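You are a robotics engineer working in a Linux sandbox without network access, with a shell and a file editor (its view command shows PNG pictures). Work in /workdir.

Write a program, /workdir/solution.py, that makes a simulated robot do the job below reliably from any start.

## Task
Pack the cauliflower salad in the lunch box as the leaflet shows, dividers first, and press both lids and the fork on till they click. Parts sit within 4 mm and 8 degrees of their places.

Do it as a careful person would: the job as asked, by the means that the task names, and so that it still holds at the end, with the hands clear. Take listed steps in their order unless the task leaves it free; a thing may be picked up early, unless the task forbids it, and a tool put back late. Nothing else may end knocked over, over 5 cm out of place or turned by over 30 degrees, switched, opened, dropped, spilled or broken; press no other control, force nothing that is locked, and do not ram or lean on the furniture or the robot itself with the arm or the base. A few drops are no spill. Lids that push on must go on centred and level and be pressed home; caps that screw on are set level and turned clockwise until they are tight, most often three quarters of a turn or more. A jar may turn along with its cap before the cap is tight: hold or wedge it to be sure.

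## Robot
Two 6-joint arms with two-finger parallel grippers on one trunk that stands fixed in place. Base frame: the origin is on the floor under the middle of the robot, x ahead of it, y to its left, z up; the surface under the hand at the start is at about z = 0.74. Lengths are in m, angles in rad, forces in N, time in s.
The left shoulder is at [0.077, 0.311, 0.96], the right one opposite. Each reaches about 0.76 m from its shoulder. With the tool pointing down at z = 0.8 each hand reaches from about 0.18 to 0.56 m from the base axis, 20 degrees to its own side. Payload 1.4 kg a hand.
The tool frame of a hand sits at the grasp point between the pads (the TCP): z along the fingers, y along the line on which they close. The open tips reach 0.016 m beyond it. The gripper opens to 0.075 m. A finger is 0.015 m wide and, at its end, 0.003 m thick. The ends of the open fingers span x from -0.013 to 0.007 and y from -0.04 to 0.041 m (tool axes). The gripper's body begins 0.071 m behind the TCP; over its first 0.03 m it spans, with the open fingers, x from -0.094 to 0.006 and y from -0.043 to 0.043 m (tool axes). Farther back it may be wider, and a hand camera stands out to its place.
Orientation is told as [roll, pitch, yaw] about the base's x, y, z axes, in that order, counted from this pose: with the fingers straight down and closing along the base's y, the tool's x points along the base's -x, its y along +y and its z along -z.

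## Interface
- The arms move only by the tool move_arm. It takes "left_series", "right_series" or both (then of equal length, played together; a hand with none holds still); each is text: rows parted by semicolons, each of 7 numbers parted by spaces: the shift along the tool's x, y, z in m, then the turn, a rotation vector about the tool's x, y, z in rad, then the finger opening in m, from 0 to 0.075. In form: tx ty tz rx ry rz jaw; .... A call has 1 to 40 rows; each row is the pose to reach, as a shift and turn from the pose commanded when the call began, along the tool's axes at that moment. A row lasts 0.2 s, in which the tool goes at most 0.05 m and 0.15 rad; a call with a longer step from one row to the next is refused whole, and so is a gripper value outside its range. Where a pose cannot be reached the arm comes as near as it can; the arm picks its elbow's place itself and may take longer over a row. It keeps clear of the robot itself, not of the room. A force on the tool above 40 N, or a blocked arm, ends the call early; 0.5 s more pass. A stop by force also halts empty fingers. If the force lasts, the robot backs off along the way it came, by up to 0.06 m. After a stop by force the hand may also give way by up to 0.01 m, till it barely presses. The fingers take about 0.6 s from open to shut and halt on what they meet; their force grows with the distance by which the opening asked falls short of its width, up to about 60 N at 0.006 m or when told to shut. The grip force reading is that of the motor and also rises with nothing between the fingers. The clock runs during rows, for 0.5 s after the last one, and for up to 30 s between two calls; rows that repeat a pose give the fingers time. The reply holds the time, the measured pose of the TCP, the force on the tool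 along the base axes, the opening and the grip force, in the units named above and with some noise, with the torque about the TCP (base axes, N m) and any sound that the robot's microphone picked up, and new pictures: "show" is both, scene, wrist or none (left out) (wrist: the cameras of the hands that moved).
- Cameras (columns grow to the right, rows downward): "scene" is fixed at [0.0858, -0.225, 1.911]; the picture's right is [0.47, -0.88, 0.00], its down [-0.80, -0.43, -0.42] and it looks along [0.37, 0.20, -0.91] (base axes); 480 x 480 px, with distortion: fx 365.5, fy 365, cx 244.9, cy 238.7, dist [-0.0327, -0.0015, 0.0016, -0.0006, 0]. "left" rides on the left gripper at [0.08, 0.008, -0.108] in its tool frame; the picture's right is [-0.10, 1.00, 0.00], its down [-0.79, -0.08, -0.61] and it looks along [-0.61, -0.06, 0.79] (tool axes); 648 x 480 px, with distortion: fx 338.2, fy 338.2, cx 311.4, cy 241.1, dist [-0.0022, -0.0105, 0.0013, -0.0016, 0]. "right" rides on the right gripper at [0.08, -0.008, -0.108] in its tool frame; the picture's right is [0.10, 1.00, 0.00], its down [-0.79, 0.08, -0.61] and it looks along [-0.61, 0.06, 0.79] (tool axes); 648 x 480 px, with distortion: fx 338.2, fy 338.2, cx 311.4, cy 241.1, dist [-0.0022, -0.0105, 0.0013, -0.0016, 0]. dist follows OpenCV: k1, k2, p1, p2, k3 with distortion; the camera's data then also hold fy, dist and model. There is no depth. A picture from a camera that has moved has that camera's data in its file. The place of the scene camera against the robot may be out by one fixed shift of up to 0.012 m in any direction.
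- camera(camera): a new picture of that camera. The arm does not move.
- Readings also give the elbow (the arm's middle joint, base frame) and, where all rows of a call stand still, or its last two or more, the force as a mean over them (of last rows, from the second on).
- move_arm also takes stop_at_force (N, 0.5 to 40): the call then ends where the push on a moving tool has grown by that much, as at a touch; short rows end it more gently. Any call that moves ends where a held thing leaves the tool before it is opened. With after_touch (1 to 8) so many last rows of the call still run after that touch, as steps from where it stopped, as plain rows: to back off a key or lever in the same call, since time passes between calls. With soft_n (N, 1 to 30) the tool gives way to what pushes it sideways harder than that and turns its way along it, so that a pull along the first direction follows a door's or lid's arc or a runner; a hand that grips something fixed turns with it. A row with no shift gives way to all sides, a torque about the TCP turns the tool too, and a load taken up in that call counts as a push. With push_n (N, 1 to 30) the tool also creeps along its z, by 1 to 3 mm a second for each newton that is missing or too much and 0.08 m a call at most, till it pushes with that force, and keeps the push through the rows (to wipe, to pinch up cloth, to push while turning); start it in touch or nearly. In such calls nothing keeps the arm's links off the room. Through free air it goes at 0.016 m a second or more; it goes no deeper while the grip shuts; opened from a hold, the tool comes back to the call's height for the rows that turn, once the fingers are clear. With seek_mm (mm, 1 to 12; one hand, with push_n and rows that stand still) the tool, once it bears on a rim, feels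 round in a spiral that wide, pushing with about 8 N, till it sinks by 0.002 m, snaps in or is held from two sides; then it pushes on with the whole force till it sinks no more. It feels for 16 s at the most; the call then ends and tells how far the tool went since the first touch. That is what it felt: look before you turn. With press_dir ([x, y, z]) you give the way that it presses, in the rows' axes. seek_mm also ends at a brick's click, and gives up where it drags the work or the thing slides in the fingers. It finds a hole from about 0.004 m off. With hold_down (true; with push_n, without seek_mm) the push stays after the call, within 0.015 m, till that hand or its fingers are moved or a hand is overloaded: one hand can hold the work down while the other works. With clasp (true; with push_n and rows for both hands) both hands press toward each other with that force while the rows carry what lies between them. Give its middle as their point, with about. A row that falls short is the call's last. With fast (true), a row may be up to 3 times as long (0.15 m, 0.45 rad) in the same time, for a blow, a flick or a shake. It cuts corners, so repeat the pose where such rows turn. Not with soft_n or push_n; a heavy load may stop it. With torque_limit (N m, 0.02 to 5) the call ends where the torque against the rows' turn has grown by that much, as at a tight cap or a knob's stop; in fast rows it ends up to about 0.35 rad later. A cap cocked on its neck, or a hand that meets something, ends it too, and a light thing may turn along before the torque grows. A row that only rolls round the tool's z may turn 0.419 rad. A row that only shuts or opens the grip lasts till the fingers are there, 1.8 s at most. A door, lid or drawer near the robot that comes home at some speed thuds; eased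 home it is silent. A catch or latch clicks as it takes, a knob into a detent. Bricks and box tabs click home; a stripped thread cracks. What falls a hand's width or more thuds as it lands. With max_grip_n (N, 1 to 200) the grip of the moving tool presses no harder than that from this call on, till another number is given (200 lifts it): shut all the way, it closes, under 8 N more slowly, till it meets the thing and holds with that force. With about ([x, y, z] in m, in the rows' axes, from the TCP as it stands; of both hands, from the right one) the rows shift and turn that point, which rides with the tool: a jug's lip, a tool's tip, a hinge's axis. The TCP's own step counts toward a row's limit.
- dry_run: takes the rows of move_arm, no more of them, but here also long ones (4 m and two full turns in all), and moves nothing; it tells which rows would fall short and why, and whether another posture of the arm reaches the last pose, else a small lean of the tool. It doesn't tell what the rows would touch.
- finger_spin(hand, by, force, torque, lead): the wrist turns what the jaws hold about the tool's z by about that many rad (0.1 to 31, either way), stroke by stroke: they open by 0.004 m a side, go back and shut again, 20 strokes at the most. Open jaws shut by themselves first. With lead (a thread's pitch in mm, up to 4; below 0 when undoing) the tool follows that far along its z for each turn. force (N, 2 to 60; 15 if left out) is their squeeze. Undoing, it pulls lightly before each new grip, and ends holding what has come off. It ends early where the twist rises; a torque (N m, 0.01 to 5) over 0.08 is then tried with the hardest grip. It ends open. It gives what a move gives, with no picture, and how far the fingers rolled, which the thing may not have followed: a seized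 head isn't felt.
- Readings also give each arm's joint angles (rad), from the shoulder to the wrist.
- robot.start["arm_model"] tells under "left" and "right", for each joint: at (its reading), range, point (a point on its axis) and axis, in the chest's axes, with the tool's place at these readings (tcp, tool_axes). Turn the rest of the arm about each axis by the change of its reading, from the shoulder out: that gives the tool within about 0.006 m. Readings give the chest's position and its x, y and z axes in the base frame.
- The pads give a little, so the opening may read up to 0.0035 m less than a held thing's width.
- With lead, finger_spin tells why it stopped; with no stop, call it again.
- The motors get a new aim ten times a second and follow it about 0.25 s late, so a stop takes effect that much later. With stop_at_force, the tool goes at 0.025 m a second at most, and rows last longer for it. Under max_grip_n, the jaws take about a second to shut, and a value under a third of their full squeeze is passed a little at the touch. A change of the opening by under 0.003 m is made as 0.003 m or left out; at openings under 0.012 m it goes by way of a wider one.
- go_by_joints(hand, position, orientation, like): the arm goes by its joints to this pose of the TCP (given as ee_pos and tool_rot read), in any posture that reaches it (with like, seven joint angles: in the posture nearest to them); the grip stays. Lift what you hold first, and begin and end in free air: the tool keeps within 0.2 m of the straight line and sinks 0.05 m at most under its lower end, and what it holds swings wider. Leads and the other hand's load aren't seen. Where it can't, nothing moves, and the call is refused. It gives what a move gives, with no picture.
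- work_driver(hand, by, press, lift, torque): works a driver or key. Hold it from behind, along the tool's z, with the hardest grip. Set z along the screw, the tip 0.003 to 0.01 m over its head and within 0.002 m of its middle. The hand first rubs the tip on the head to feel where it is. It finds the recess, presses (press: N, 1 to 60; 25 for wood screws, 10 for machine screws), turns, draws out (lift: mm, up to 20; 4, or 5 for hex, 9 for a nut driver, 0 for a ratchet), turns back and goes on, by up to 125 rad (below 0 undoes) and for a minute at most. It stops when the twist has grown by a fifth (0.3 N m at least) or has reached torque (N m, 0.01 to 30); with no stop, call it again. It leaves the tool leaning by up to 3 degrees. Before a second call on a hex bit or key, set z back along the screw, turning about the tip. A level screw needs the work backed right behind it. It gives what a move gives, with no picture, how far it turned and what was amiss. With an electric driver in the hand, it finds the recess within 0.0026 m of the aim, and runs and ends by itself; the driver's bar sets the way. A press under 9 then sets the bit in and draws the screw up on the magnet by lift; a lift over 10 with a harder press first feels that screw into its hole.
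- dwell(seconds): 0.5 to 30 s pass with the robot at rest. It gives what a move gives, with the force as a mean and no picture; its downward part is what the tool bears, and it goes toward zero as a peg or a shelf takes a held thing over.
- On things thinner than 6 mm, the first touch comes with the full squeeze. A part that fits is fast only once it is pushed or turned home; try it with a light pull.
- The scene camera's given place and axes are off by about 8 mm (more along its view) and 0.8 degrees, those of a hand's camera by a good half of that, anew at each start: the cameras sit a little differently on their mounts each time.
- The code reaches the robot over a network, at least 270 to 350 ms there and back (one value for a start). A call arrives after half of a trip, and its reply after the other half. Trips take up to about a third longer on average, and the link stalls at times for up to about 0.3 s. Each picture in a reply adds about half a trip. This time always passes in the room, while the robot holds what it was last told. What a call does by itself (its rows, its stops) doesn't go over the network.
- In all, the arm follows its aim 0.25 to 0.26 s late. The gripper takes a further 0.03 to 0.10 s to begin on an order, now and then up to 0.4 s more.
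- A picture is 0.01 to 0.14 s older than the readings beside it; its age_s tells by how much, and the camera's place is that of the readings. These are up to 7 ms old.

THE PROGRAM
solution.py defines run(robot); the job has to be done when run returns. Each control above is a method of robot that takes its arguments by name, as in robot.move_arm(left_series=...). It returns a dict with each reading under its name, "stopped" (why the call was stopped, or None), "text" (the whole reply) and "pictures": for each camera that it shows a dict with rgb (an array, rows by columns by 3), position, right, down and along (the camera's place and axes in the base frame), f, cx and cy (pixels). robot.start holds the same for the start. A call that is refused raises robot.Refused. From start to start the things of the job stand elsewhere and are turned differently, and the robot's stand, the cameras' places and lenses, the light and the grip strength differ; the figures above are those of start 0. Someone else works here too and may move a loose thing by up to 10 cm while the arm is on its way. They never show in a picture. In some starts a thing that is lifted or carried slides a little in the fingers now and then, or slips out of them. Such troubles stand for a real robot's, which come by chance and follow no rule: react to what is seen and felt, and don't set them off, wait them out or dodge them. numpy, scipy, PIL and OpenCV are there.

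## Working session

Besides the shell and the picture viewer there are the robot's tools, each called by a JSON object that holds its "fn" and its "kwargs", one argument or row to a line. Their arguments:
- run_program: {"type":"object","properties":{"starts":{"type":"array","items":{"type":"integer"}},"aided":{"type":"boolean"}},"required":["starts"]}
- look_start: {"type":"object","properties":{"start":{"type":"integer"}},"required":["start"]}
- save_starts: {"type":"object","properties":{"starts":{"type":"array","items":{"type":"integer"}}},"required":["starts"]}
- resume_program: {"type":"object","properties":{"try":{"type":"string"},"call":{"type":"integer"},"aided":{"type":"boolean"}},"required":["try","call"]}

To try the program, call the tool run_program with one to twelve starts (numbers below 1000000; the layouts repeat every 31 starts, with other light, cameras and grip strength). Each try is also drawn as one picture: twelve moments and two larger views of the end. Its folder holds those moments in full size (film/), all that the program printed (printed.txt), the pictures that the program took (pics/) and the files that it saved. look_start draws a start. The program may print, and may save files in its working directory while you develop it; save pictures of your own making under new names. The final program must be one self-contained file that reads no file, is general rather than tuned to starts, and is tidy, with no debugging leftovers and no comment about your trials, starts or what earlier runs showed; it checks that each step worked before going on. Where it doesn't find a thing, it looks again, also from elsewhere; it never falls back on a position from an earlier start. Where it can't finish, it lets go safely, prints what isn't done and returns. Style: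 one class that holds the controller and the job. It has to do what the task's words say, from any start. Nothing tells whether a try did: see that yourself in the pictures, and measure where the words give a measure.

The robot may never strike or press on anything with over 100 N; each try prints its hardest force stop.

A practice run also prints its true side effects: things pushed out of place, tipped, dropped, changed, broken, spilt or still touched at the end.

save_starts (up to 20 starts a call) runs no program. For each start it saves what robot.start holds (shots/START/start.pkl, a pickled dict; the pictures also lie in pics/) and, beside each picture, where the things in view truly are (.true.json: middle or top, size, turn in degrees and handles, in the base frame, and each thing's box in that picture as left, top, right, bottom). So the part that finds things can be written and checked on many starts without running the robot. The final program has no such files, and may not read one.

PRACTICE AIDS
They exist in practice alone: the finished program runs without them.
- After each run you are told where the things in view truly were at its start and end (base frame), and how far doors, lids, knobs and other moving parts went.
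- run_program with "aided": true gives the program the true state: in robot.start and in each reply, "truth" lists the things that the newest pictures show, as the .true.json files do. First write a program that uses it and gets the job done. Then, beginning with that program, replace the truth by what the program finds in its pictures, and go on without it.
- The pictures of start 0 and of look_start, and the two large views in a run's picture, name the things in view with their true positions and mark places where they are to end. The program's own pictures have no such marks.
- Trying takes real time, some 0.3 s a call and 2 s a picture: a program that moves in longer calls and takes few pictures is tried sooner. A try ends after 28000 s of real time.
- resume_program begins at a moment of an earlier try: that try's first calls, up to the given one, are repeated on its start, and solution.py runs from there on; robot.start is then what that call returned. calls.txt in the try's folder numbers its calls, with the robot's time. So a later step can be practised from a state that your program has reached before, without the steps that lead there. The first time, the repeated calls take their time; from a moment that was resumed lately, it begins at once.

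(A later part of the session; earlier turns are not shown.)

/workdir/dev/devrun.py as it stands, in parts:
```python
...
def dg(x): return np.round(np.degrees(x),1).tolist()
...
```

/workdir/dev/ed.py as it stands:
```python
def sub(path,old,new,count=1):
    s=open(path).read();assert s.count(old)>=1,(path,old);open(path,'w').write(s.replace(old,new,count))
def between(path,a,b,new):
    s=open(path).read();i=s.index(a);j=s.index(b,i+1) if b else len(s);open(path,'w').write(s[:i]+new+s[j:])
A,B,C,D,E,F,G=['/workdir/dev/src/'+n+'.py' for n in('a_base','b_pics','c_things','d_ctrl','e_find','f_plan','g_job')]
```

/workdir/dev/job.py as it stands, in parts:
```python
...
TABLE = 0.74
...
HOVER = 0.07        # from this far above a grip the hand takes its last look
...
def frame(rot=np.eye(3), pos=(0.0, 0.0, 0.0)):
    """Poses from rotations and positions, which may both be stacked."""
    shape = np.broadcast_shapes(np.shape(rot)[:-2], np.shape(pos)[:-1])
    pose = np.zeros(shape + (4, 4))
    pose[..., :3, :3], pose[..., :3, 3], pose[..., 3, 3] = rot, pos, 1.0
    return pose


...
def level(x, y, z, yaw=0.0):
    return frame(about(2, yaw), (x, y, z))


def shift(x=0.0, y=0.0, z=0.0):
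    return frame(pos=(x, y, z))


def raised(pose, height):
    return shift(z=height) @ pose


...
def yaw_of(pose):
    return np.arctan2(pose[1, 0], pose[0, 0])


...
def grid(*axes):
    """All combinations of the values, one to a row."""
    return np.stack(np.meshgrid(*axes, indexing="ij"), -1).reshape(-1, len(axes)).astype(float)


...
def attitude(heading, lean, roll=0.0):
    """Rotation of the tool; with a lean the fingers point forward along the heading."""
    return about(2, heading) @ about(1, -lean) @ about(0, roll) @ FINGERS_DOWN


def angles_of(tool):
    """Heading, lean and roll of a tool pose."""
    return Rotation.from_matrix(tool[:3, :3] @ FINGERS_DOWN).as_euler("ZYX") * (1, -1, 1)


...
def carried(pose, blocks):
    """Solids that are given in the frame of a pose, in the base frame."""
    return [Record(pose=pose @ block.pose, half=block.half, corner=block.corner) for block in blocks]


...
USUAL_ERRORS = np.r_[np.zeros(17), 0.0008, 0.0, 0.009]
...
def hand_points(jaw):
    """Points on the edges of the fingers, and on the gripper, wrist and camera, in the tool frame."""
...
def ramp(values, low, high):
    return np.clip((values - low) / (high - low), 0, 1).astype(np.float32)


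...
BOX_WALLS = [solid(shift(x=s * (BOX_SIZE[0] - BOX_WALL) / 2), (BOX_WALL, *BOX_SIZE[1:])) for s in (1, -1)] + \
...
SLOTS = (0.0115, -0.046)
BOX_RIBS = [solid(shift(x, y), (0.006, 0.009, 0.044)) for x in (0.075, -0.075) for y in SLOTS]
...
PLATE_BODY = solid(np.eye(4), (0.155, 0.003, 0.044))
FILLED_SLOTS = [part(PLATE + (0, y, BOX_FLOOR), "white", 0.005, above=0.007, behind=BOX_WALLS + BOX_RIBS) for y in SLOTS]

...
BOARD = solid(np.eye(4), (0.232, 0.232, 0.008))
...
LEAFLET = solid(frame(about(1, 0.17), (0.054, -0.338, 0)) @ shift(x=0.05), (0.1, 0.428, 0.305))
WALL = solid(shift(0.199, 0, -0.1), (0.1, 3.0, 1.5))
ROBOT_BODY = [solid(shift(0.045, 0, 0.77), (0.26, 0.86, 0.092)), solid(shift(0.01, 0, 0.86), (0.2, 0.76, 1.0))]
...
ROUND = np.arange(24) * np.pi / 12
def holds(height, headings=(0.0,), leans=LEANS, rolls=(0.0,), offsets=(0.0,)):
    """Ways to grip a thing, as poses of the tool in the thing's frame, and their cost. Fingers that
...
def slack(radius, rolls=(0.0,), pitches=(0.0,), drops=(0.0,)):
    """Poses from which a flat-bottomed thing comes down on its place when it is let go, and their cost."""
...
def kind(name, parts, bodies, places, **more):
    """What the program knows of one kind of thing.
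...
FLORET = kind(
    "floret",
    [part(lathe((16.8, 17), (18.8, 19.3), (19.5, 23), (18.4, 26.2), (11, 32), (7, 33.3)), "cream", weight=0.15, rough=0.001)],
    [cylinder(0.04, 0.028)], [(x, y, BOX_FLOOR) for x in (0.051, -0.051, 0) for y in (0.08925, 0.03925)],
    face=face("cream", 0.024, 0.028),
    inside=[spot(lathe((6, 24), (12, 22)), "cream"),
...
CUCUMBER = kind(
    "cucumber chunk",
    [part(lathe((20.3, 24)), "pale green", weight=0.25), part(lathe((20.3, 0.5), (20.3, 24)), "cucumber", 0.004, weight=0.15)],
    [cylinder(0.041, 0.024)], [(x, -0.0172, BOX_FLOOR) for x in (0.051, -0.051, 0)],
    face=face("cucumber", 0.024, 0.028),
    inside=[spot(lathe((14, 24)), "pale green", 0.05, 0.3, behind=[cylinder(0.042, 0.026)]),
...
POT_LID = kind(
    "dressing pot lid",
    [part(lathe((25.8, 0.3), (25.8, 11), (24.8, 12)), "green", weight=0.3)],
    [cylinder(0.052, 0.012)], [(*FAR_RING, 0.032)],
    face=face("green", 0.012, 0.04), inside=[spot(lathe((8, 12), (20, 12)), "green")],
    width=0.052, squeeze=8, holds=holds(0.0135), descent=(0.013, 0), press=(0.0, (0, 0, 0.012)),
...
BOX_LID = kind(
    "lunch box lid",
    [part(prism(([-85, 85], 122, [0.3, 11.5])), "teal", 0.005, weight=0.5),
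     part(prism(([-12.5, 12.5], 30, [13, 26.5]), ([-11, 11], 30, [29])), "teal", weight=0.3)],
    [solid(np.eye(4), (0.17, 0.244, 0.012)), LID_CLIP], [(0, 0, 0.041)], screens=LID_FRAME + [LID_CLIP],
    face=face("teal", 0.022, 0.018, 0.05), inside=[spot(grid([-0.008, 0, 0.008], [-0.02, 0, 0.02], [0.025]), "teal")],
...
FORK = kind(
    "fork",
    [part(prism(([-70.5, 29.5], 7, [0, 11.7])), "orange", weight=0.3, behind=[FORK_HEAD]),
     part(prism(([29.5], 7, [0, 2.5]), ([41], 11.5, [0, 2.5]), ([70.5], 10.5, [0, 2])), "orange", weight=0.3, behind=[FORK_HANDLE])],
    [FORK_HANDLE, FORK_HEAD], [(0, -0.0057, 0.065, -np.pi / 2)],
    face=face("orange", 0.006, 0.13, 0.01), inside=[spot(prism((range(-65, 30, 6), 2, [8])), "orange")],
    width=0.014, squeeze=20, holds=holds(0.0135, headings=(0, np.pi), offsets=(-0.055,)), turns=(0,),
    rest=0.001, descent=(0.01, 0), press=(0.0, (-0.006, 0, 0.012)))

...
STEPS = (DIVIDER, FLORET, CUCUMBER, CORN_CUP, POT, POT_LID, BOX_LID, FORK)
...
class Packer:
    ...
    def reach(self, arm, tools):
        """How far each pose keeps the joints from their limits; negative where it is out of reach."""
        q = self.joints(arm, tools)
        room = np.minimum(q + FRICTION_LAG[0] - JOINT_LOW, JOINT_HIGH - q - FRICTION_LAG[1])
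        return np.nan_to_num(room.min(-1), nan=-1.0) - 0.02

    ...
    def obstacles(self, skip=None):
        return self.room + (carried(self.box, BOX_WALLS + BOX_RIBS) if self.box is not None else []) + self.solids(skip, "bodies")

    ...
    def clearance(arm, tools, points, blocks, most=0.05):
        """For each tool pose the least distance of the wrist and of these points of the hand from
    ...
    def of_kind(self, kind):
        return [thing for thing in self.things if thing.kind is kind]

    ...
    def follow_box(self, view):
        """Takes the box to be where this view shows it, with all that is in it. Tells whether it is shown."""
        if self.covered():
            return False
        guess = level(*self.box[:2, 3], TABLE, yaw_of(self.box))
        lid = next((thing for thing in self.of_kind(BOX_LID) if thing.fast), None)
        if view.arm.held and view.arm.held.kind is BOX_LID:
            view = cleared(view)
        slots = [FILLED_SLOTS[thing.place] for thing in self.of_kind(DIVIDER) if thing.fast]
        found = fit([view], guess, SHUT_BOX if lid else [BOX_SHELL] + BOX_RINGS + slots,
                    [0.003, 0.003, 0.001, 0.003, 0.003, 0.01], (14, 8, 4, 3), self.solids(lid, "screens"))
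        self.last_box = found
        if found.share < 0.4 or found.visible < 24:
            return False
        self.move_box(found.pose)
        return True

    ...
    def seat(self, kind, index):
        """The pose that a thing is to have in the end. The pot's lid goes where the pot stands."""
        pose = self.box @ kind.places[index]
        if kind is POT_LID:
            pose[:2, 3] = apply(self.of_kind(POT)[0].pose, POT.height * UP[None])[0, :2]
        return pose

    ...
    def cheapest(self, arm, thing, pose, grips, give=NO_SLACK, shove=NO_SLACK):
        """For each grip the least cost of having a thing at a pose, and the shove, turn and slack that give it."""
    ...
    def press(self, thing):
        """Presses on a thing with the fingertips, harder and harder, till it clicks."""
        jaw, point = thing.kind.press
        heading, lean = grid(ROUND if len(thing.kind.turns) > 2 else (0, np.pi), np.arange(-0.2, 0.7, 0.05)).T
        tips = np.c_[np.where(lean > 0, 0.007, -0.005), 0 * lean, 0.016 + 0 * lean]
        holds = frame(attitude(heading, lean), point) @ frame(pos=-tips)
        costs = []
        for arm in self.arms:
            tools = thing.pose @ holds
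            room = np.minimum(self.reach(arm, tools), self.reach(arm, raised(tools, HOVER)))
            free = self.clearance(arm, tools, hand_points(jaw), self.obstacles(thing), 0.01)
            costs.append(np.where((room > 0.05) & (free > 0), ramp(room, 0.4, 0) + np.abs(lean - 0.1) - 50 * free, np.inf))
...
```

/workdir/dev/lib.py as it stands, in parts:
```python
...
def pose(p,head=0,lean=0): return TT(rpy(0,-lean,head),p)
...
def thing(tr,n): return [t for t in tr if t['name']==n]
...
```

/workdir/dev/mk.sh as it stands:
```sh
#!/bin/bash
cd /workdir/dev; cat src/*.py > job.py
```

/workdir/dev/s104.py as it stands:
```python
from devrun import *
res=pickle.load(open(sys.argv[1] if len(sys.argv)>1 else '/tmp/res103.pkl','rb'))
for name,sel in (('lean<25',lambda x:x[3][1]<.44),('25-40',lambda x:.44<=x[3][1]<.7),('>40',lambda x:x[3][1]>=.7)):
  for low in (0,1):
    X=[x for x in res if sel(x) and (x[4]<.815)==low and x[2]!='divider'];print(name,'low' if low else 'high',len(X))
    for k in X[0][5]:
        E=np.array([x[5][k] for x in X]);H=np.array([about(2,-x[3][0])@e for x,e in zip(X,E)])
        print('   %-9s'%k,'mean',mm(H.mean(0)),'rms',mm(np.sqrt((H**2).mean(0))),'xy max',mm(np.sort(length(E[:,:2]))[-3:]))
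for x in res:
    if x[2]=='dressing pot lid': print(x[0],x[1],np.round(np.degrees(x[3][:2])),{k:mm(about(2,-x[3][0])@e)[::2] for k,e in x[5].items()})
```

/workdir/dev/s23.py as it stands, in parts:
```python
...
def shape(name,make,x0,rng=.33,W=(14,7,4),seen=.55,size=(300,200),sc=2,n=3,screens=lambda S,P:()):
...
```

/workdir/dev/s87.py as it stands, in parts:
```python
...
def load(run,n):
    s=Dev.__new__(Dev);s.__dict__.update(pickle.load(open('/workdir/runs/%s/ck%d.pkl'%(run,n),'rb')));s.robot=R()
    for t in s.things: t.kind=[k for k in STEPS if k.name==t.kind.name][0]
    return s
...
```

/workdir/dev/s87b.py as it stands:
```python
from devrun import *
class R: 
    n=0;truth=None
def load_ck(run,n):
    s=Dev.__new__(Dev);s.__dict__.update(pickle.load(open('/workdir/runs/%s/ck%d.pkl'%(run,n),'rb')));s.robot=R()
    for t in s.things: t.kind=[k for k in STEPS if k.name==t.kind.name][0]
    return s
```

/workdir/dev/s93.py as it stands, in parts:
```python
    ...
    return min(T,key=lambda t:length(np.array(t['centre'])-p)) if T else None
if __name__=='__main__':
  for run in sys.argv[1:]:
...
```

```bash
cd /workdir/dev && sed -i "s/^VAR=.*/VAR={'now':(.003,1),'w.3':(.003,.3),'w.2':(.003,.2),'w.3xy2':(.003,.3,0,.002),'w.3xy1.5':(.003,.3,0,.0015,.0007),'w.5xy1':(.003,.5,0,.001,.0005),'w.15':(.003,.15)}/" s103.py && sed -i "s/^for x in res:/for x in res:\n    if max(length(e[:2]) for k,e in x[5].items() if k!='before')>3.2: print(x[0],x[1],x[2][:8],np.round(np.degrees(x[3][:2])),round(x[4],3),[mm(about(2,-x[3][0])@e)[:2] for k,e in x[5].items()])\nfor x in []:/; s/if sel(x) and/if sel(x) and length(x[5]['now'])<.007 and/" s104.py && OMP_NUM_THREADS=1 python s103.py && python s104.py | cut -c1-220
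```

```text
lean<25 high 120
   now       mean [-0.3, 0.3, -0.4] rms [1.3, 0.8, 1.2] xy max [3.2, 3.4, 3.9]
   w.3       mean [0.0, 0.2, -0.3] rms [1.3, 0.8, 1.2] xy max [3.5, 3.8, 3.8]
   w.2       mean [0.2, 0.3, -0.3] rms [1.3, 0.8, 1.2] xy max [3.8, 4.0, 4.1]
   w.3xy2    mean [0.0, 0.2, -0.3] rms [1.3, 0.8, 1.2] xy max [3.4, 3.6, 3.8]
   w.3xy1.5  mean [0.0, 0.2, -0.3] rms [1.2, 0.8, 1.2] xy max [3.4, 3.4, 3.8]
   w.5xy1    mean [-0.2, 0.2, -0.3] rms [1.2, 0.8, 1.2] xy max [3.2, 3.2, 3.9]
   w.15      mean [0.2, 0.3, -0.3] rms [1.3, 0.8, 1.2] xy max [3.7, 4.0, 4.2]
   before    mean [-0.3, 0.1, -0.6] rms [1.4, 1.1, 1.4] xy max [3.2, 3.8, 3.9]
lean<25 low 197
   now       mean [-0.5, 0.2, -0.3] rms [1.2, 0.7, 0.9] xy max [3.8, 4.2, 4.8]
   w.3       mean [-0.3, 0.2, -0.4] rms [1.3, 0.6, 0.9] xy max [4.7, 5.3, 6.5]
   w.2       mean [-0.3, 0.2, -0.4] rms [1.4, 0.6, 0.9] xy max [5.2, 6.5, 7.1]
   w.3xy2    mean [-0.3, 0.2, -0.4] rms [1.3, 0.6, 0.9] xy max [4.3, 4.7, 6.9]
   w.3xy1.5  mean [-0.3, 0.2, -0.4] rms [1.2, 0.6, 0.9] xy max [4.1, 4.7, 6.5]
   w.5xy1    mean [-0.4, 0.2, -0.4] rms [1.2, 0.9, 0.9] xy max [4.2, 4.7, 10.4]
   w.15      mean [-0.3, 0.1, -0.4] rms [1.5, 0.6, 0.8] xy max [5.8, 7.1, 7.2]
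   before    mean [-0.6, 0.3, -0.4] rms [1.4, 1.3, 1.1] xy max [4.6, 9.4, 10.4]
25-40 high 31
   now       mean [-0.6, 0.2, -0.2] rms [1.4, 0.8, 1.4] xy max [2.2, 2.6, 5.0]
   w.3       mean [-0.4, 0.3, -0.2] rms [1.3, 0.8, 1.4] xy max [2.2, 2.6, 4.6]
   w.2       mean [-0.2, 0.3, -0.2] rms [1.3, 0.8, 1.4] xy max [2.6, 3.0, 4.0]
   w.3xy2    mean [-0.4, 0.3, -0.2] rms [1.3, 0.8, 1.4] xy max [2.2, 2.6, 4.7]
   w.3xy1.5  mean [-0.4, 0.3, -0.2] rms [1.3, 0.8, 1.4] xy max [2.2, 2.5, 4.7]
   w.5xy1    mean [-0.5, 0.3, -0.2] rms [1.3, 0.8, 1.4] xy max [2.1, 2.6, 4.9]
   w.15      mean [-0.1, 0.3, -0.2] rms [1.3, 0.8, 1.4] xy max [2.6, 3.3, 3.7]
   before    mean [0.0, 0.0, -0.3] rms [1.8, 1.1, 1.7] xy max [4.8, 5.4, 5.5]
25-40 low 56
   now       mean [-0.5, 0.0, -0.0] rms [1.4, 0.7, 0.9] xy max [3.2, 3.9, 3.9]
   w.3       mean [-0.1, 0.2, -0.0] rms [1.1, 0.5, 0.9] xy max [2.4, 2.5, 2.5]
   w.2       mean [0.3, 0.2, -0.0] rms [1.1, 0.5, 0.8] xy max [2.5, 2.5, 3.4]
   w.3xy2    mean [-0.1, 0.2, -0.0] rms [1.1, 0.6, 0.8] xy max [2.4, 2.5, 2.5]
   w.3xy1.5  mean [-0.2, 0.2, -0.0] rms [1.1, 0.5, 0.8] xy max [2.4, 2.5, 2.5]
   w.5xy1    mean [-0.4, 0.1, -0.0] rms [1.2, 0.6, 0.8] xy max [2.5, 2.6, 2.8]
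   w.15      mean [0.5, 0.2, -0.0] rms [1.2, 0.5, 0.8] xy max [2.5, 2.8, 3.5]
   before    mean [-0.7, 0.1, -0.3] rms [1.5, 0.8, 1.2] xy max [3.3, 3.4, 3.9]
>40 high 1
   now       mean [-4.0, 0.6, -3.4] rms [4.0, 0.6, 3.4] xy max [4.0]
   w.3       mean [-4.3, 0.1, -3.0] rms [4.3, 0.1, 3.0] xy max [4.3]
   w.2       mean [-3.8, -0.2, -3.0] rms [3.8, 0.2, 3.0] xy max [3.8]
   w.3xy2    mean [-3.8, 0.0, -3.1] rms [3.8, 0.0, 3.1] xy max [3.8]
   w.3xy1.5  mean [-3.4, -0.1, -3.2] rms [3.4, 0.1, 3.2] xy max [3.4]
   w.5xy1    mean [-3.3, 0.3, -3.4] rms [3.3, 0.3, 3.4] xy max [3.3]
   w.15      mean [-3.3, -0.4, -3.0] rms [3.3, 0.4, 3.0] xy max [3.3]
   before    mean [-2.7, -1.1, -3.2] rms [2.7, 1.1, 3.2] xy max [2.9]
>40 low 2
   now       mean [-0.9, 1.7, -0.9] rms [1.1, 1.7, 0.9] xy max [1.9, 2.1]
   w.3       mean [-0.4, 2.1, -1.0] rms [0.8, 2.2, 1.0] xy max [1.9, 2.6]
   w.2       mean [-0.6, 2.0, -0.9] rms [0.9, 2.1, 0.9] xy max [1.9, 2.6]
   w.3xy2    mean [-1.0, 1.6, -0.9] rms [1.3, 1.7, 0.9] xy max [2.0, 2.4]
   w.3xy1.5  mean [-1.3, 1.4, -0.8] rms [1.6, 1.6, 0.9] xy max [2.2, 2.3]
   w.5xy1    mean [-1.5, 1.2, -0.8] rms [1.8, 1.4, 0.8] xy max [2.1, 2.5]
   w.15      mean [-0.5, 1.9, -0.9] rms [1.1, 2.1, 0.9] xy max [1.8, 2.8]
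   before    mean [-2.2, 0.7, -1.6] rms [2.4, 1.3, 1.8] xy max [2.2, 3.2]
```

```bash
cd /workdir/dev && ls ../runs/035_start69/ck80*.pkl && cat > s105.py <<'EOF'
from vw import *
from s87b import *
s=load_ck('035_start69',805)
f=s.of_kind(FORK)[0];g=FORK.holds.poses
print(f.pose[:3,3],dg(yaw_of(f.pose)),s.box[:3,3],dg(yaw_of(s.box)),s.board[:3,3])
for arm in s.arms:
    for name,P in (('take',f.pose),('seat',s.seat(FORK,0))):
        tools=P@g
        print(arm.side,name)
        print('  reach',s.reach(arm,tools).round(2));print('  hover',s.reach(arm,raised(tools,HOVER)).round(2))
        print('  free ',(s.clearance(arm,tools,hand_points(.018),s.obstacles(f),.02)*1e3).round(0))
EOF
OMP_NUM_THREADS=1 python s105.py; cat layouts.json | head -c 600
```

```text
../runs/035_start69/ck805.pkl
[0.3991 0.0861 0.7394] 55.9 [0.5563 0.0724 0.7399] -0.3 [0.5995 0.4083 0.74  ]
left take
  reach [ 0.62  0.57  0.51  0.46  0.4   0.34  0.28  0.21  0.13  0.03 -0.09  0.56  0.62  0.67  0.65  0.6   0.55  0.49  0.43  0.36  0.28  0.19]
  hover [ 0.5   0.52  0.51  0.46  0.4   0.34  0.28  0.21  0.13  0.03 -0.09  0.37  0.42  0.46  0.49  0.51  0.51  0.49  0.43  0.36  0.28  0.19]
  free  [ 4.  4.  5.  5.  4.  3.  2.  2.  1.  1. -6.  4.  4.  4.  5.  4.  3.  2.  2. -4. -4. -6.]
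left seat
  reach [-1.02 -1.02 -1.02 -1.02 -1.02 -1.02 -1.02  0.02  0.16  0.25  0.31  0.19  0.09 -0.07 -1.02 -1.02 -1.02 -1.02 -1.02 -1.02 -1.02 -1.02]
  hover [-1.02 -1.02 -1.02 -1.02 -1.02 -1.02 -1.02 -1.02 -1.02 -0.05  0.09 -0.15 -1.02 -1.02 -1.02 -1.02 -1.02 -1.02 -1.02 -1.02 -1.02 -1.02]
  free  [ 8. 10. 11. 12. 13. 13. 13. 13. 12. 14. 14.  9. 10. 10. 11. 12. 12. 13. 12. 12. 13.  6.]
right take
  reach [-1.02 -1.02  0.13  0.51  0.77  0.99  1.18  1.08  0.93  0.78  0.65 -1.02 -1.01 -1.02 -1.02 -1.02 -1.03 -1.04 -1.04 -1.02 -1.02 -1.02]
  hover [-1.02 -1.02 -0.09  0.39  0.64  0.87  1.09  1.15  0.99  0.83  0.68 -1.01 -1.01 -1.01 -1.02 -1.02 -1.03 -1.03 -1.02 -1.02 -1.02 -1.02]
  free  [ 4.  4.  5.  5.  4.  3.  2.  2.  1.  1. -6.  4.  4.  4.  5.  4.  3.  2.  2. -4. -4. -6.]
right seat
  reach [-1.02 -1.02 -1.02 -1.02 -1.02 -1.02 -1.02 -1.02 -1.02 -1.02 -1.02 -1.02 -1.02 -1.02 -1.02 -1.02 -1.02 -1.02 -1.02 -1.02 -1.02 -0.05]
  hover [-1.02 -1.02 -1.02 -1.02 -1.02 -1.02 -1.02 -1.02 -1.02 -1.02 -1.02 -1.02 -1.02 -1.02 -1.02 -1.02 -1.02 -1.02 -1.02 -1.02 -1.02 -1.02]
  free  [ 8. 10. 11. 12. 13. 13. 13. 13. 12. 14. 14.  9. 10. 10. 11. 12. 12. 13. 12. 12. 13.  6.]
{"0": [{"name": "lunch box", "centre": [0.498, -0.164, 0.765], "size": [0.236, 0.162, 0.05], "yaw": -95.0, "tilt": 0, "foot_top_z": [0.74, 0.79], "box": [271, 237, 332, 315]}, {"name": "divider", "centre": [0.393, -0.415, 0.767], "size": [0.155, 0.003, 0.044], "yaw": -89.0, "tilt": 0, "foot_top_z": [0.745, 0.789], "box": [323, 327, 374, 353]}, {"name": "divider", "centre": [0.437, -0.414, 0.767], "size": [0.155, 0.003, 0.044], "yaw": -89.0, "tilt": 0, "foot_top_z": [0.745, 0.789], "box": [328, 314, 378, 339]}, {"name": "raw floret", "centre": [0.479, 0.011, 0.757], "size": [0.041, 0.039, 0.034
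```

View /workdir/runs/035_start69/film.png

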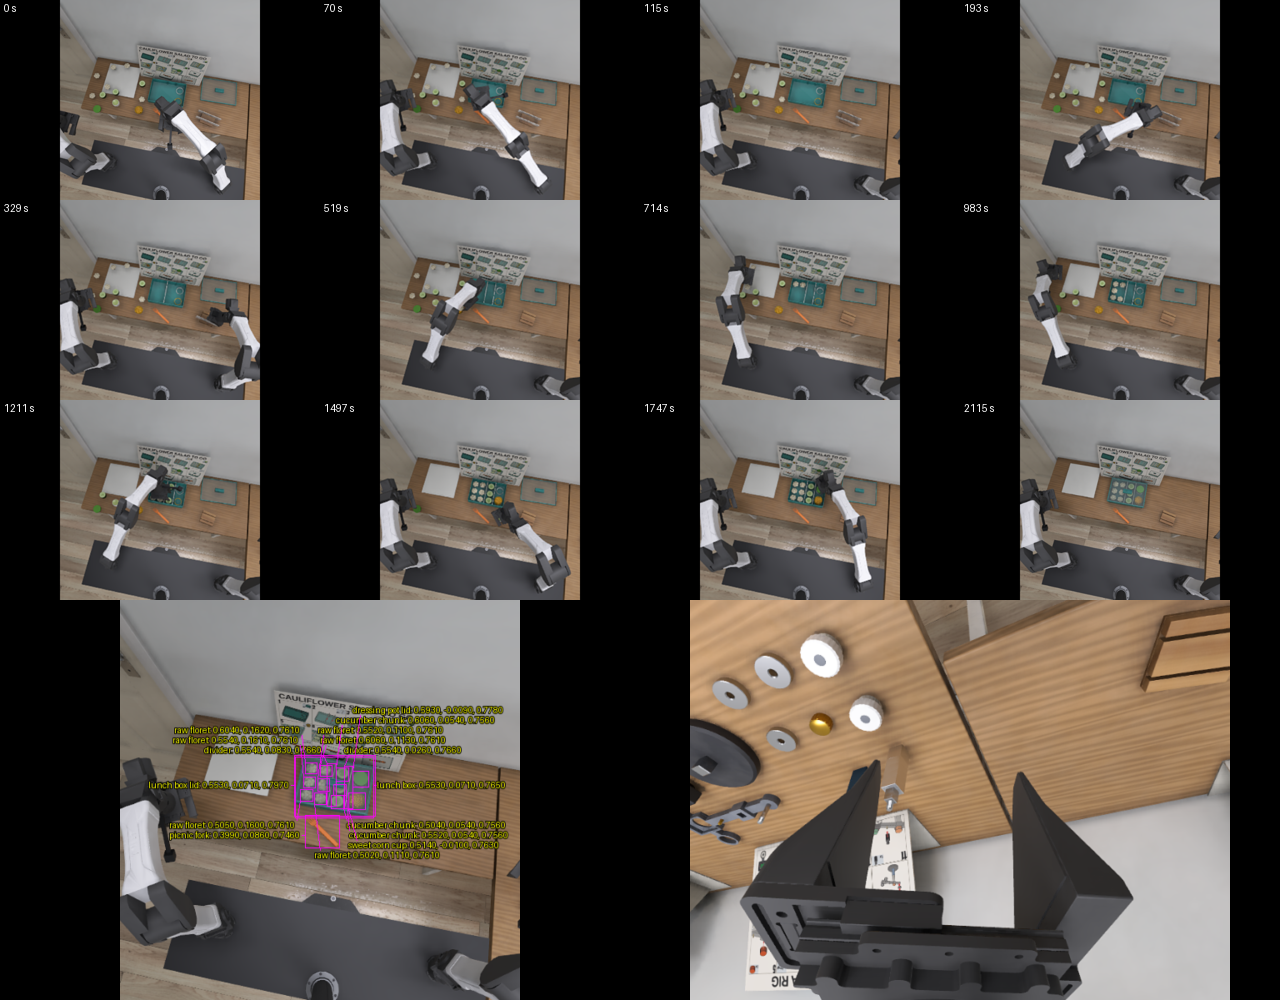

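```bash
cd /workdir/dev && cat > e_.py <<'EOF'
from ed import *
sub(C,'"white", 0.005, above=0.007, behind=BOX_WALLS + BOX_RIBS) for y in SLOTS]','"white", 0.005, above=0.007, weight=0.35, behind=BOX_WALLS + BOX_RIBS)\n                for y in SLOTS]')
sub(E,'[0.003, 0.003, 0.001, 0.003, 0.003, 0.01], (14, 8, 4, 3)','[0.002, 0.002, 0.0008, 0.003, 0.003, 0.01], (14, 8, 4, 3)')
EOF
python e_.py && ./mk.sh && python - <<'EOF'
import json,numpy as np
L=json.load(open('/workdir/dev/layouts.json'))
for k,v in L.items():
    b=[t for t in v if t['name']=='lunch box'][0];c=np.array(b['centre'])
    def rng(n):
        P=np.array([t['centre'] for t in v if t['name'] in n]).reshape(-1,3)
        return (P[:,:2]-c[:2]).round(2).tolist() if len(P)<3 else ((P[:,:2]-c[:2]).min(0).round(2).tolist(),(P[:,:2]-c[:2]).max(0).round(2).tolist())
    print(k,c[:2],b['yaw'],'div',rng(['divider'])[0],'lid',rng(['lunch box lid']),'fork',rng(['picnic fork']),'food',rng(['raw floret','cucumber chunk']))
EOF
cat > s106.py <<'EOF'
"""cost of each seat over box positions"""
from vw import *
from s87b import *
import copy
s=load_ck('035_start69',805)
for a in s.arms: a.errors=USUAL_ERRORS.copy()
box0,board0,room0=s.box,s.board,s.room
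def scene(x,y,yaw,upto,skip):
    d=shift(x-box0[0,3],y-box0[1,3]);s.box=level(x,y,TABLE,yaw);s.board=d@board0;s.room=ROBOT_BODY+carried(s.board,[BOARD,LEAFLET,WALL]);s.things=[]
    for k in STEPS[:STEPS.index(upto)+1]:
        for i,P in enumerate(k.places):
            if k is upto and i>=skip: break
            s.things.append(Record(kind=k,pose=s.box@P,place=i,fast=True))
if __name__=='__main__':
  for x in (.36,.53,.56,.58,.60):
    for y in (-.2,-.1,0,.06,.12):
        row=[]
        for k in STEPS:
            cs=[]
            for i in range(len(k.places)):
                scene(x,y,0,k,i);t=Record(kind=k,pose=s.box@k.places[i])
                if k is FLORET and i not in(0,1) or k is CUCUMBER and i==2: continue
                cs.append(min((k.holds.cost+s.cheapest(a,t,t.pose,k.holds.poses,k.slacks[i])[0]).min() for a in s.arms))
            row.append(k.name[:3]+k.name[-3:]+' '+' '.join('%.1f'%c for c in cs))
        print(x,y,' | '.join(row),flush=True)
EOF
OMP_NUM_THREADS=1 timeout 560 python s106.py
```

```text
0 [ 0.498 -0.164] -95.0 div [-0.1, -0.25] lid [[0.09, -0.32]] fork [] food ([-0.12, 0.18], [0.17, 0.55])
1 [0.491 0.037] -94.0 div [-0.15, -0.24] lid [[0.06, -0.41]] fork [] food ([-0.13, 0.22], [0.16, 0.49])
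2 [0.503 0.022] -90.0 div [-0.14, -0.23] lid [[0.07, -0.46]] fork [] food ([-0.16, 0.29], [0.16, 0.51])
3 [ 0.439 -0.107] -96.0 div [-0.13, -0.25] lid [[0.08, -0.34]] fork [] food ([-0.14, 0.13], [0.16, 0.53])
4 [ 0.419 -0.054] -87.0 div [-0.09, -0.22] lid [[0.09, -0.34]] fork [] food ([-0.14, 0.17], [0.19, 0.54])
5 [ 0.445 -0.113] -89.0 div [-0.14, -0.22] lid [[0.06, -0.38]] fork [] food ([-0.12, 0.18], [0.16, 0.55])
6 [ 0.503 -0.028] -90.0 div [-0.13, -0.26] lid [[0.05, -0.37]] fork [] food ([-0.17, 0.18], [0.17, 0.51])
7 [0.553 0.072] -90.0 div [-0.14, -0.29] lid [[0.09, -0.35]] fork [] food ([-0.11, 0.16], [0.15, 0.51])
8 [ 0.456 -0.045] -78.0 div [-0.12, -0.24] lid [[0.11, -0.36]] fork [] food ([-0.14, 0.17], [0.2, 0.52])
9 [ 0.444 -0.075] -92.0 div [-0.12, -0.23] lid [[0.05, -0.39]] fork [] food ([-0.16, 0.17], [0.16, 0.5])
10 [ 0.49  -0.019] -93.0 div [-0.14, -0.28] lid [[0.1, -0.39]] fork [] food ([-0.15, 0.11], [0.13, 0.49])
11 [0.386 0.027] -94.0 div [-0.14, -0.22] lid [[0.06, -0.39]] fork [] food ([-0.11, 0.16], [0.17, 0.5])
0.36 -0.2 divder 0.0 0.0 | floret 2.1 2.2 | cucunk 1.1 1.1 | corcup 0.4 | drepot 0.3 | drelid 0.1 | lunlid 0.0 | forork 0.0
0.36 -0.1 divder 0.0 0.0 | floret 2.1 2.2 | cucunk 1.1 1.1 | corcup 0.4 | drepot 0.2 | drelid 0.1 | lunlid 0.0 | forork 0.0
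0.36 0 divder 0.0 0.0 | floret 2.1 2.2 | cucunk 1.1 1.1 | corcup 0.4 | drepot 0.0 | drelid 0.1 | lunlid 0.0 | forork 0.0
0.36 0.06 divder 0.0 0.0 | floret 2.1 2.2 | cucunk 1.1 1.1 | corcup 0.4 | drepot 0.0 | drelid 0.1 | lunlid 0.0 | forork 0.0
0.36 0.12 divder 0.0 0.0 | floret 2.1 2.2 | cucunk 1.1 1.1 | corcup 0.4 | drepot 0.0 | drelid 0.1 | lunlid 0.0 | forork 0.0
0.53 -0.2 divder 0.0 0.0 | floret 2.1 2.2 | cucunk 1.1 1.2 | corcup 0.4 | drepot 0.4 | drelid 0.1 | lunlid 0.0 | forork 0.0
0.53 -0.1 divder 0.0 0.0 | floret 2.1 2.2 | cucunk 1.1 1.3 | corcup 0.4 | drepot 0.4 | drelid 0.4 | lunlid 0.1 | forork 0.4
0.53 0 divder 0.1 0.1 | floret 2.1 2.2 | cucunk 1.6 2.4 | corcup 0.4 | drepot 0.4 | drelid 0.4 | lunlid 0.3 | forork 0.4
0.53 0.06 divder 0.0 0.1 | floret 2.1 2.2 | cucunk 1.6 1.6 | corcup 0.7 | drepot 1.9 | drelid 1.0 | lunlid 0.1 | forork 0.0
0.53 0.12 divder 0.0 0.0 | floret 2.1 2.2 | cucunk 1.1 1.4 | corcup 0.6 | drepot 1.2 | drelid 0.4 | lunlid 0.0 | forork 0.0
0.56 -0.2 divder 0.0 0.0 | floret 2.1 2.2 | cucunk 1.2 2.0 | corcup 0.4 | drepot 1.3 | drelid 0.4 | lunlid 0.0 | forork 0.3
0.56 -0.1 divder 0.1 0.0 | floret 2.6 2.8 | cucunk 1.6 2.2 | corcup 0.4 | drepot 1.5 | drelid 0.4 | lunlid 0.1 | forork 3.7
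0.56 0 divder 0.3 0.1 | floret 2.6 2.2 | cucunk 3.4 4.3 | corcup 0.7 | drepot 2.4 | drelid 2.0 | lunlid 1.4 | forork 3.6
0.56 0.06 divder 0.1 0.3 | floret 2.1 2.2 | cucunk 2.3 3.7 | corcup 1.1 | drepot 4.0 | drelid 2.5 | lunlid 0.3 | forork 0.5
0.56 0.12 divder 0.0 0.1 | floret 2.1 2.2 | cucunk 1.6 2.7 | corcup 1.1 | drepot 3.8 | drelid 1.9 | lunlid 0.1 | forork 0.4
0.58 -0.2 divder 0.0 0.0 | floret 2.1 2.2 | cucunk 1.6 3.3 | corcup 0.4 | drepot 1.8 | drelid 2.1 | lunlid 0.1 | forork inf
0.58 -0.1 divder 0.1 0.1 | floret 4.4 3.1 | cucunk 2.1 3.8 | corcup 0.4 | drepot 2.4 | drelid 2.0 | lunlid 0.3 | forork inf
0.58 0 divder 0.5 0.3 | floret 2.9 3.1 | cucunk 5.2 5.1 | corcup 0.9 | drepot 4.0 | drelid 2.7 | lunlid 1.7 | forork inf
0.58 0.06 divder 0.3 0.5 | floret 2.1 2.2 | cucunk 4.6 4.5 | corcup 1.7 | drepot 6.2 | drelid 4.8 | lunlid 0.3 | forork inf
0.58 0.12 divder 0.1 0.3 | floret 2.1 2.2 | cucunk 2.4 3.9 | corcup 1.5 | drepot 4.5 | drelid 4.2 | lunlid 0.3 | forork inf
0.6 -0.2 divder 0.1 0.1 | floret 2.4 2.8 | cucunk 3.6 4.2 | corcup 0.7 | drepot 2.4 | drelid 3.4 | lunlid 0.3 | forork inf
0.6 -0.1 divder 0.3 0.1 | floret inf 4.4 | cucunk 4.5 4.5 | corcup 0.8 | drepot 2.7 | drelid 3.9 | lunlid 0.3 | forork inf
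0.6 0 divder 0.8 0.5 | floret 3.5 4.8 | cucunk 7.2 5.6 | corcup 1.8 | drepot 4.4 | drelid 4.7 | lunlid 2.9 | forork inf
0.6 0.06 divder 0.3 0.8 | floret 2.9 2.8 | cucunk 5.4 5.3 | corcup 2.4 | drepot 6.4 | drelid 7.0 | lunlid 1.4 | forork inf
0.6 0.12 divder 0.1 0.3 | floret 2.1 2.2 | cucunk 4.6 4.5 | corcup 2.4 | drepot 6.2 | drelid 6.7 | lunlid 0.3 | forork inf
```

```bash
cd /workdir/dev && cat > e_.py <<'EOF'
from ed import *
sub(C,'''    rest=0.001, descent=(0.01, 0), press=''','''    slacks=[slack(0.007, rolls=(0, -0.07, 0.07, -0.14, 0.14, -0.21, 0.21))], rest=0.001, descent=(0.01, 0), press=''')
sub(F,'''grid(ROUND if len(thing.kind.turns) > 2 else (0, np.pi), np.arange(-0.2, 0.7, 0.05)).T''','''grid((0, np.pi) if jaw else ROUND, np.arange(-0.2, 0.7, 0.05)).T''')
EOF
python e_.py && ./mk.sh && cat > s107.py <<'EOF'
from s106 import *
def press_cost(thing):
    jaw, point = thing.kind.press
    heading, lean = grid((0, np.pi) if jaw else ROUND, np.arange(-0.2, 0.7, 0.05)).T
    tips = np.c_[np.where(lean > 0, 0.007, -0.005), 0 * lean, 0.016 + 0 * lean]
    holds = frame(attitude(heading, lean), point) @ frame(pos=-tips)
    costs = []
    for arm in s.arms:
        tools = thing.pose @ holds
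        room = np.minimum(s.reach(arm, tools), s.reach(arm, raised(tools, HOVER)))
        free = s.clearance(arm, tools, hand_points(jaw), s.obstacles(thing), 0.01)
        costs.append(np.where((room > 0.05) & (free > 0), ramp(room, 0.4, 0) + np.abs(lean - 0.1) - 50 * free, np.inf))
    side, best = np.unravel_index(np.argmin(costs), np.shape(costs))
    return '%.1f %s h%d l%d'%(costs[side][best],'LR'[side],np.degrees(angles_of(thing.pose@holds[best])[0]),np.degrees(lean[best]))
for x in (.40,.50,.56,.58,.60):
    for y in (-.1,0,.07):
      for yaw in (-.15,.15):
        row=[]
        k=FORK;scene(x,y,yaw,k,0);t=Record(kind=k,pose=s.box@k.places[0])
        for a in s.arms:
            c,v=s.cheapest(a,t,t.pose,k.holds.poses,k.slacks[0]);c=c+np.where(np.abs(k.holds.poses[:,0,2])>.66,np.inf,0);i=c.argmin()
            row.append('%.1f %s'%(c[i],np.round(np.degrees(angles_of(t.pose@v[i]@k.holds.poses[i])))) if np.isfinite(c[i]) else '-')
        for k in (POT_LID,BOX_LID,FORK):
            scene(x,y,yaw,k,0);row.append(press_cost(Record(kind=k,pose=s.box@k.places[0])))
        print(x,y,yaw,' | '.join(row),flush=True)
EOF
OMP_NUM_THREADS=1 timeout 560 python s107.py
```

```text
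0.4 -0.1 -0.15 0.0 [-99.  15.   0.] | 0.0 [81. -0.  0.] | -0.1 R h96 l5 | -0.3 R h-8 l8 | -0.3 R h36 l5
0.4 -0.1 0.15 0.0 [-81.  15.   0.] | 0.0 [99. -0.  0.] | 0.0 R h113 l-5 | -0.3 R h8 l8 | -0.3 R h23 l5
0.4 0 -0.15 0.0 [-99.  -0.   0.] | 0.0 [81. 15.  0.] | -0.1 R h81 l5 | -0.2 L h-8 l11 | -0.2 L h-38 l11
0.4 0 0.15 0.0 [-81.  -0.   0.] | 0.0 [99. 15.  0.] | 0.1 R h113 l2 | -0.2 L h8 l11 | -0.2 L h-36 l11
0.4 0.07 -0.15 0.0 [-99. -15.   0.] | 0.3 [81. 30.  0.] | -0.1 R h51 l11 | -0.3 L h-8 l5 | -0.3 L h-68 l8
0.4 0.07 0.15 0.0 [-81.  -7.  -0.] | 0.3 [99. 30.  0.] | 0.1 L h-66 l22 | -0.3 L h8 l5 | -0.3 L h-66 l8
0.5 -0.1 -0.15 0.9 [ 80. -22.  -4.] | 0.1 [81. 22. -0.] | -0.0 R h-8 l14 | -0.2 R h-8 l14 | -0.1 R h-8 l17
0.5 -0.1 0.15 0.5 [-84.  30.   5.] | 0.0 [-81. -15.   0.] | 0.2 R h8 l25 | -0.2 R h8 l14 | -0.1 R h-6 l17
0.5 0 -0.15 0.0 [ 81. -15.   0.] | 0.8 [84. 30. -5.] | 0.1 R h6 l20 | 0.0 L h-8 l25 | 0.0 L h-38 l25
0.5 0 0.15 0.1 [-81.  22.   0.] | 0.7 [-81. -22.  -0.] | 0.2 R h8 l25 | 0.0 R h8 l25 | 0.0 L h-36 l25
0.5 0.07 -0.15 0.0 [ 81. -15.   0.] | 2.6 [ 90.  36. -15.] | 0.2 R h36 l25 | -0.1 L h-8 l17 | -0.1 L h-53 l20
0.5 0.07 0.15 0.0 [-81.  15.   0.] | 2.6 [108.  36. -15.] | 0.3 R h38 l31 | -0.1 L h8 l17 | -0.1 L h-51 l20
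0.56 -0.1 -0.15 - | 0.8 [86. 29. -9.] | 0.2 R h-8 l25 | 0.1 R h-8 l28 | 0.1 R h6 l28
0.56 -0.1 0.15 2.6 [-90.  36.  15.] | 0.7 [-78. -22.   9.] | 0.3 R h8 l31 | 0.0 R h8 l25 | 0.1 R h8 l28
0.56 0 -0.15 0.8 [ 78. -15. -12.] | 3.0 [ 90.  36. -15.] | 0.3 R h6 l31 | 0.2 L h-8 l37 | 0.2 L h-38 l37
0.56 0 0.15 0.6 [-84.  30.   5.] | 1.9 [-77. -22.  13.] | 0.4 R h8 l37 | 0.2 R h8 l37 | 0.2 L h-36 l37
0.56 0.07 -0.15 0.7 [ 78. -22.  -9.] | - | 0.4 R h21 l37 | 0.1 L h-8 l28 | 0.1 L h-38 l31
0.56 0.07 0.15 0.3 [-81.  30.   0.] | - | inf L h8 l-11 | 0.1 L h8 l31 | 0.1 L h-36 l31
0.58 -0.1 -0.15 - | 1.3 [ 88.  29. -14.] | 0.3 R h6 l28 | 0.2 R h-8 l31 | 0.1 R h6 l31
0.58 -0.1 0.15 3.5 [-90.  36.  15.] | 1.0 [-77. -22.  13.] | 0.4 R h8 l34 | 0.1 R h8 l31 | 0.1 R h8 l31
0.58 0 -0.15 - | - | 0.4 R h21 l34 | 0.6 L h-8 l37 | 0.5 L h-23 l37
0.58 0 0.15 1.1 [-86.  29.   9.] | - | 0.8 R h23 l37 | 0.6 R h8 l37 | 0.5 L h-36 l37
0.58 0.07 -0.15 1.1 [ 78. -15. -12.] | - | 0.9 R h21 l37 | 0.2 L h-8 l34 | 0.2 L h-38 l34
0.58 0.07 0.15 0.4 [ 99. -22.  -0.] | - | inf L h8 l-11 | 0.2 L h8 l37 | 0.2 L h-36 l34
0.6 -0.1 -0.15 - | 1.9 [-94. -22.  13.] | 0.4 R h-8 l34 | 0.2 R h-8 l37 | 0.2 R h21 l34
0.6 -0.1 0.15 - | - | 0.5 R h8 l37 | 0.2 R h8 l34 | 0.2 R h23 l34
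0.6 0 -0.15 - | - | 0.6 R h21 l37 | inf L h-8 l-11 | inf L h-98 l-11
0.6 0 0.15 1.7 [-88.  29.  14.] | - | inf L h8 l-11 | inf L h8 l-11 | inf L h-81 l-11
0.6 0.07 -0.15 - | - | inf L h-8 l-11 | 0.2 L h-8 l37 | 0.2 L h-23 l37
0.6 0.07 0.15 0.7 [ 97. -22.  -4.] | - | inf L h8 l-11 | 0.5 L h8 l37 | 0.2 L h-21 l37
```

```bash
cd /workdir/dev && sed -i 's/np.arange(-0.2, 0.7, 0.05)/np.arange(-0.2, 0.92, 0.05)/' src/f_plan.py s107.py && ./mk.sh && sed -i 's/for x in (.40,.50,.56,.58,.60)/for x in (.56,.58,.60)/' s107.py && OMP_NUM_THREADS=1 timeout 560 python s107.py
```

```text
0.56 -0.1 -0.15 - | 0.8 [86. 29. -9.] | 0.2 R h-8 l25 | 0.1 R h-8 l28 | 0.1 R h6 l28
0.56 -0.1 0.15 2.6 [-90.  36.  15.] | 0.7 [-78. -22.   9.] | 0.3 R h8 l31 | 0.0 R h8 l25 | 0.1 R h8 l28
0.56 0 -0.15 0.8 [ 78. -15. -12.] | 3.0 [ 90.  36. -15.] | 0.3 R h6 l31 | 0.2 L h-8 l37 | 0.2 L h-38 l37
0.56 0 0.15 0.6 [-84.  30.   5.] | 1.9 [-77. -22.  13.] | 0.4 R h8 l37 | 0.2 R h8 l37 | 0.2 L h-36 l37
0.56 0.07 -0.15 0.7 [ 78. -22.  -9.] | - | 0.4 R h21 l37 | 0.1 L h-8 l28 | 0.1 L h-38 l31
0.56 0.07 0.15 0.3 [-81.  30.   0.] | - | 0.5 R h23 l42 | 0.1 L h8 l31 | 0.1 L h-36 l31
0.58 -0.1 -0.15 - | 1.3 [ 88.  29. -14.] | 0.3 R h6 l28 | 0.2 R h-8 l31 | 0.1 R h6 l31
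0.58 -0.1 0.15 3.5 [-90.  36.  15.] | 1.0 [-77. -22.  13.] | 0.4 R h8 l34 | 0.1 R h8 l31 | 0.1 R h8 l31
0.58 0 -0.15 - | - | 0.4 R h21 l34 | 0.3 L h-8 l40 | 0.3 L h-38 l40
0.58 0 0.15 1.1 [-86.  29.   9.] | - | 0.5 R h23 l40 | 0.3 R h8 l40 | 0.3 L h-36 l40
0.58 0.07 -0.15 1.1 [ 78. -15. -12.] | - | 0.5 R h21 l42 | 0.2 L h-8 l34 | 0.2 L h-38 l34
0.58 0.07 0.15 0.4 [ 99. -22.  -0.] | - | 0.6 R h23 l48 | 0.2 L h8 l37 | 0.2 L h-36 l34
0.6 -0.1 -0.15 - | 1.9 [-94. -22.  13.] | 0.4 R h-8 l34 | 0.2 R h-8 l37 | 0.2 R h21 l34
0.6 -0.1 0.15 - | - | 0.4 R h8 l40 | 0.2 R h8 l34 | 0.2 R h23 l34
0.6 0 -0.15 - | - | 0.4 R h6 l40 | 0.4 L h-8 l45 | 0.4 L h-38 l45
0.6 0 0.15 1.7 [-88.  29.  14.] | - | 0.5 R h8 l45 | 0.4 R h8 l45 | 0.4 L h-36 l45
0.6 0.07 -0.15 - | - | 0.5 R h21 l45 | 0.2 L h-8 l37 | 0.2 L h-23 l37
0.6 0.07 0.15 0.7 [ 97. -22.  -4.] | - | 0.6 R h23 l51 | 0.3 L h8 l40 | 0.2 L h-21 l37
```

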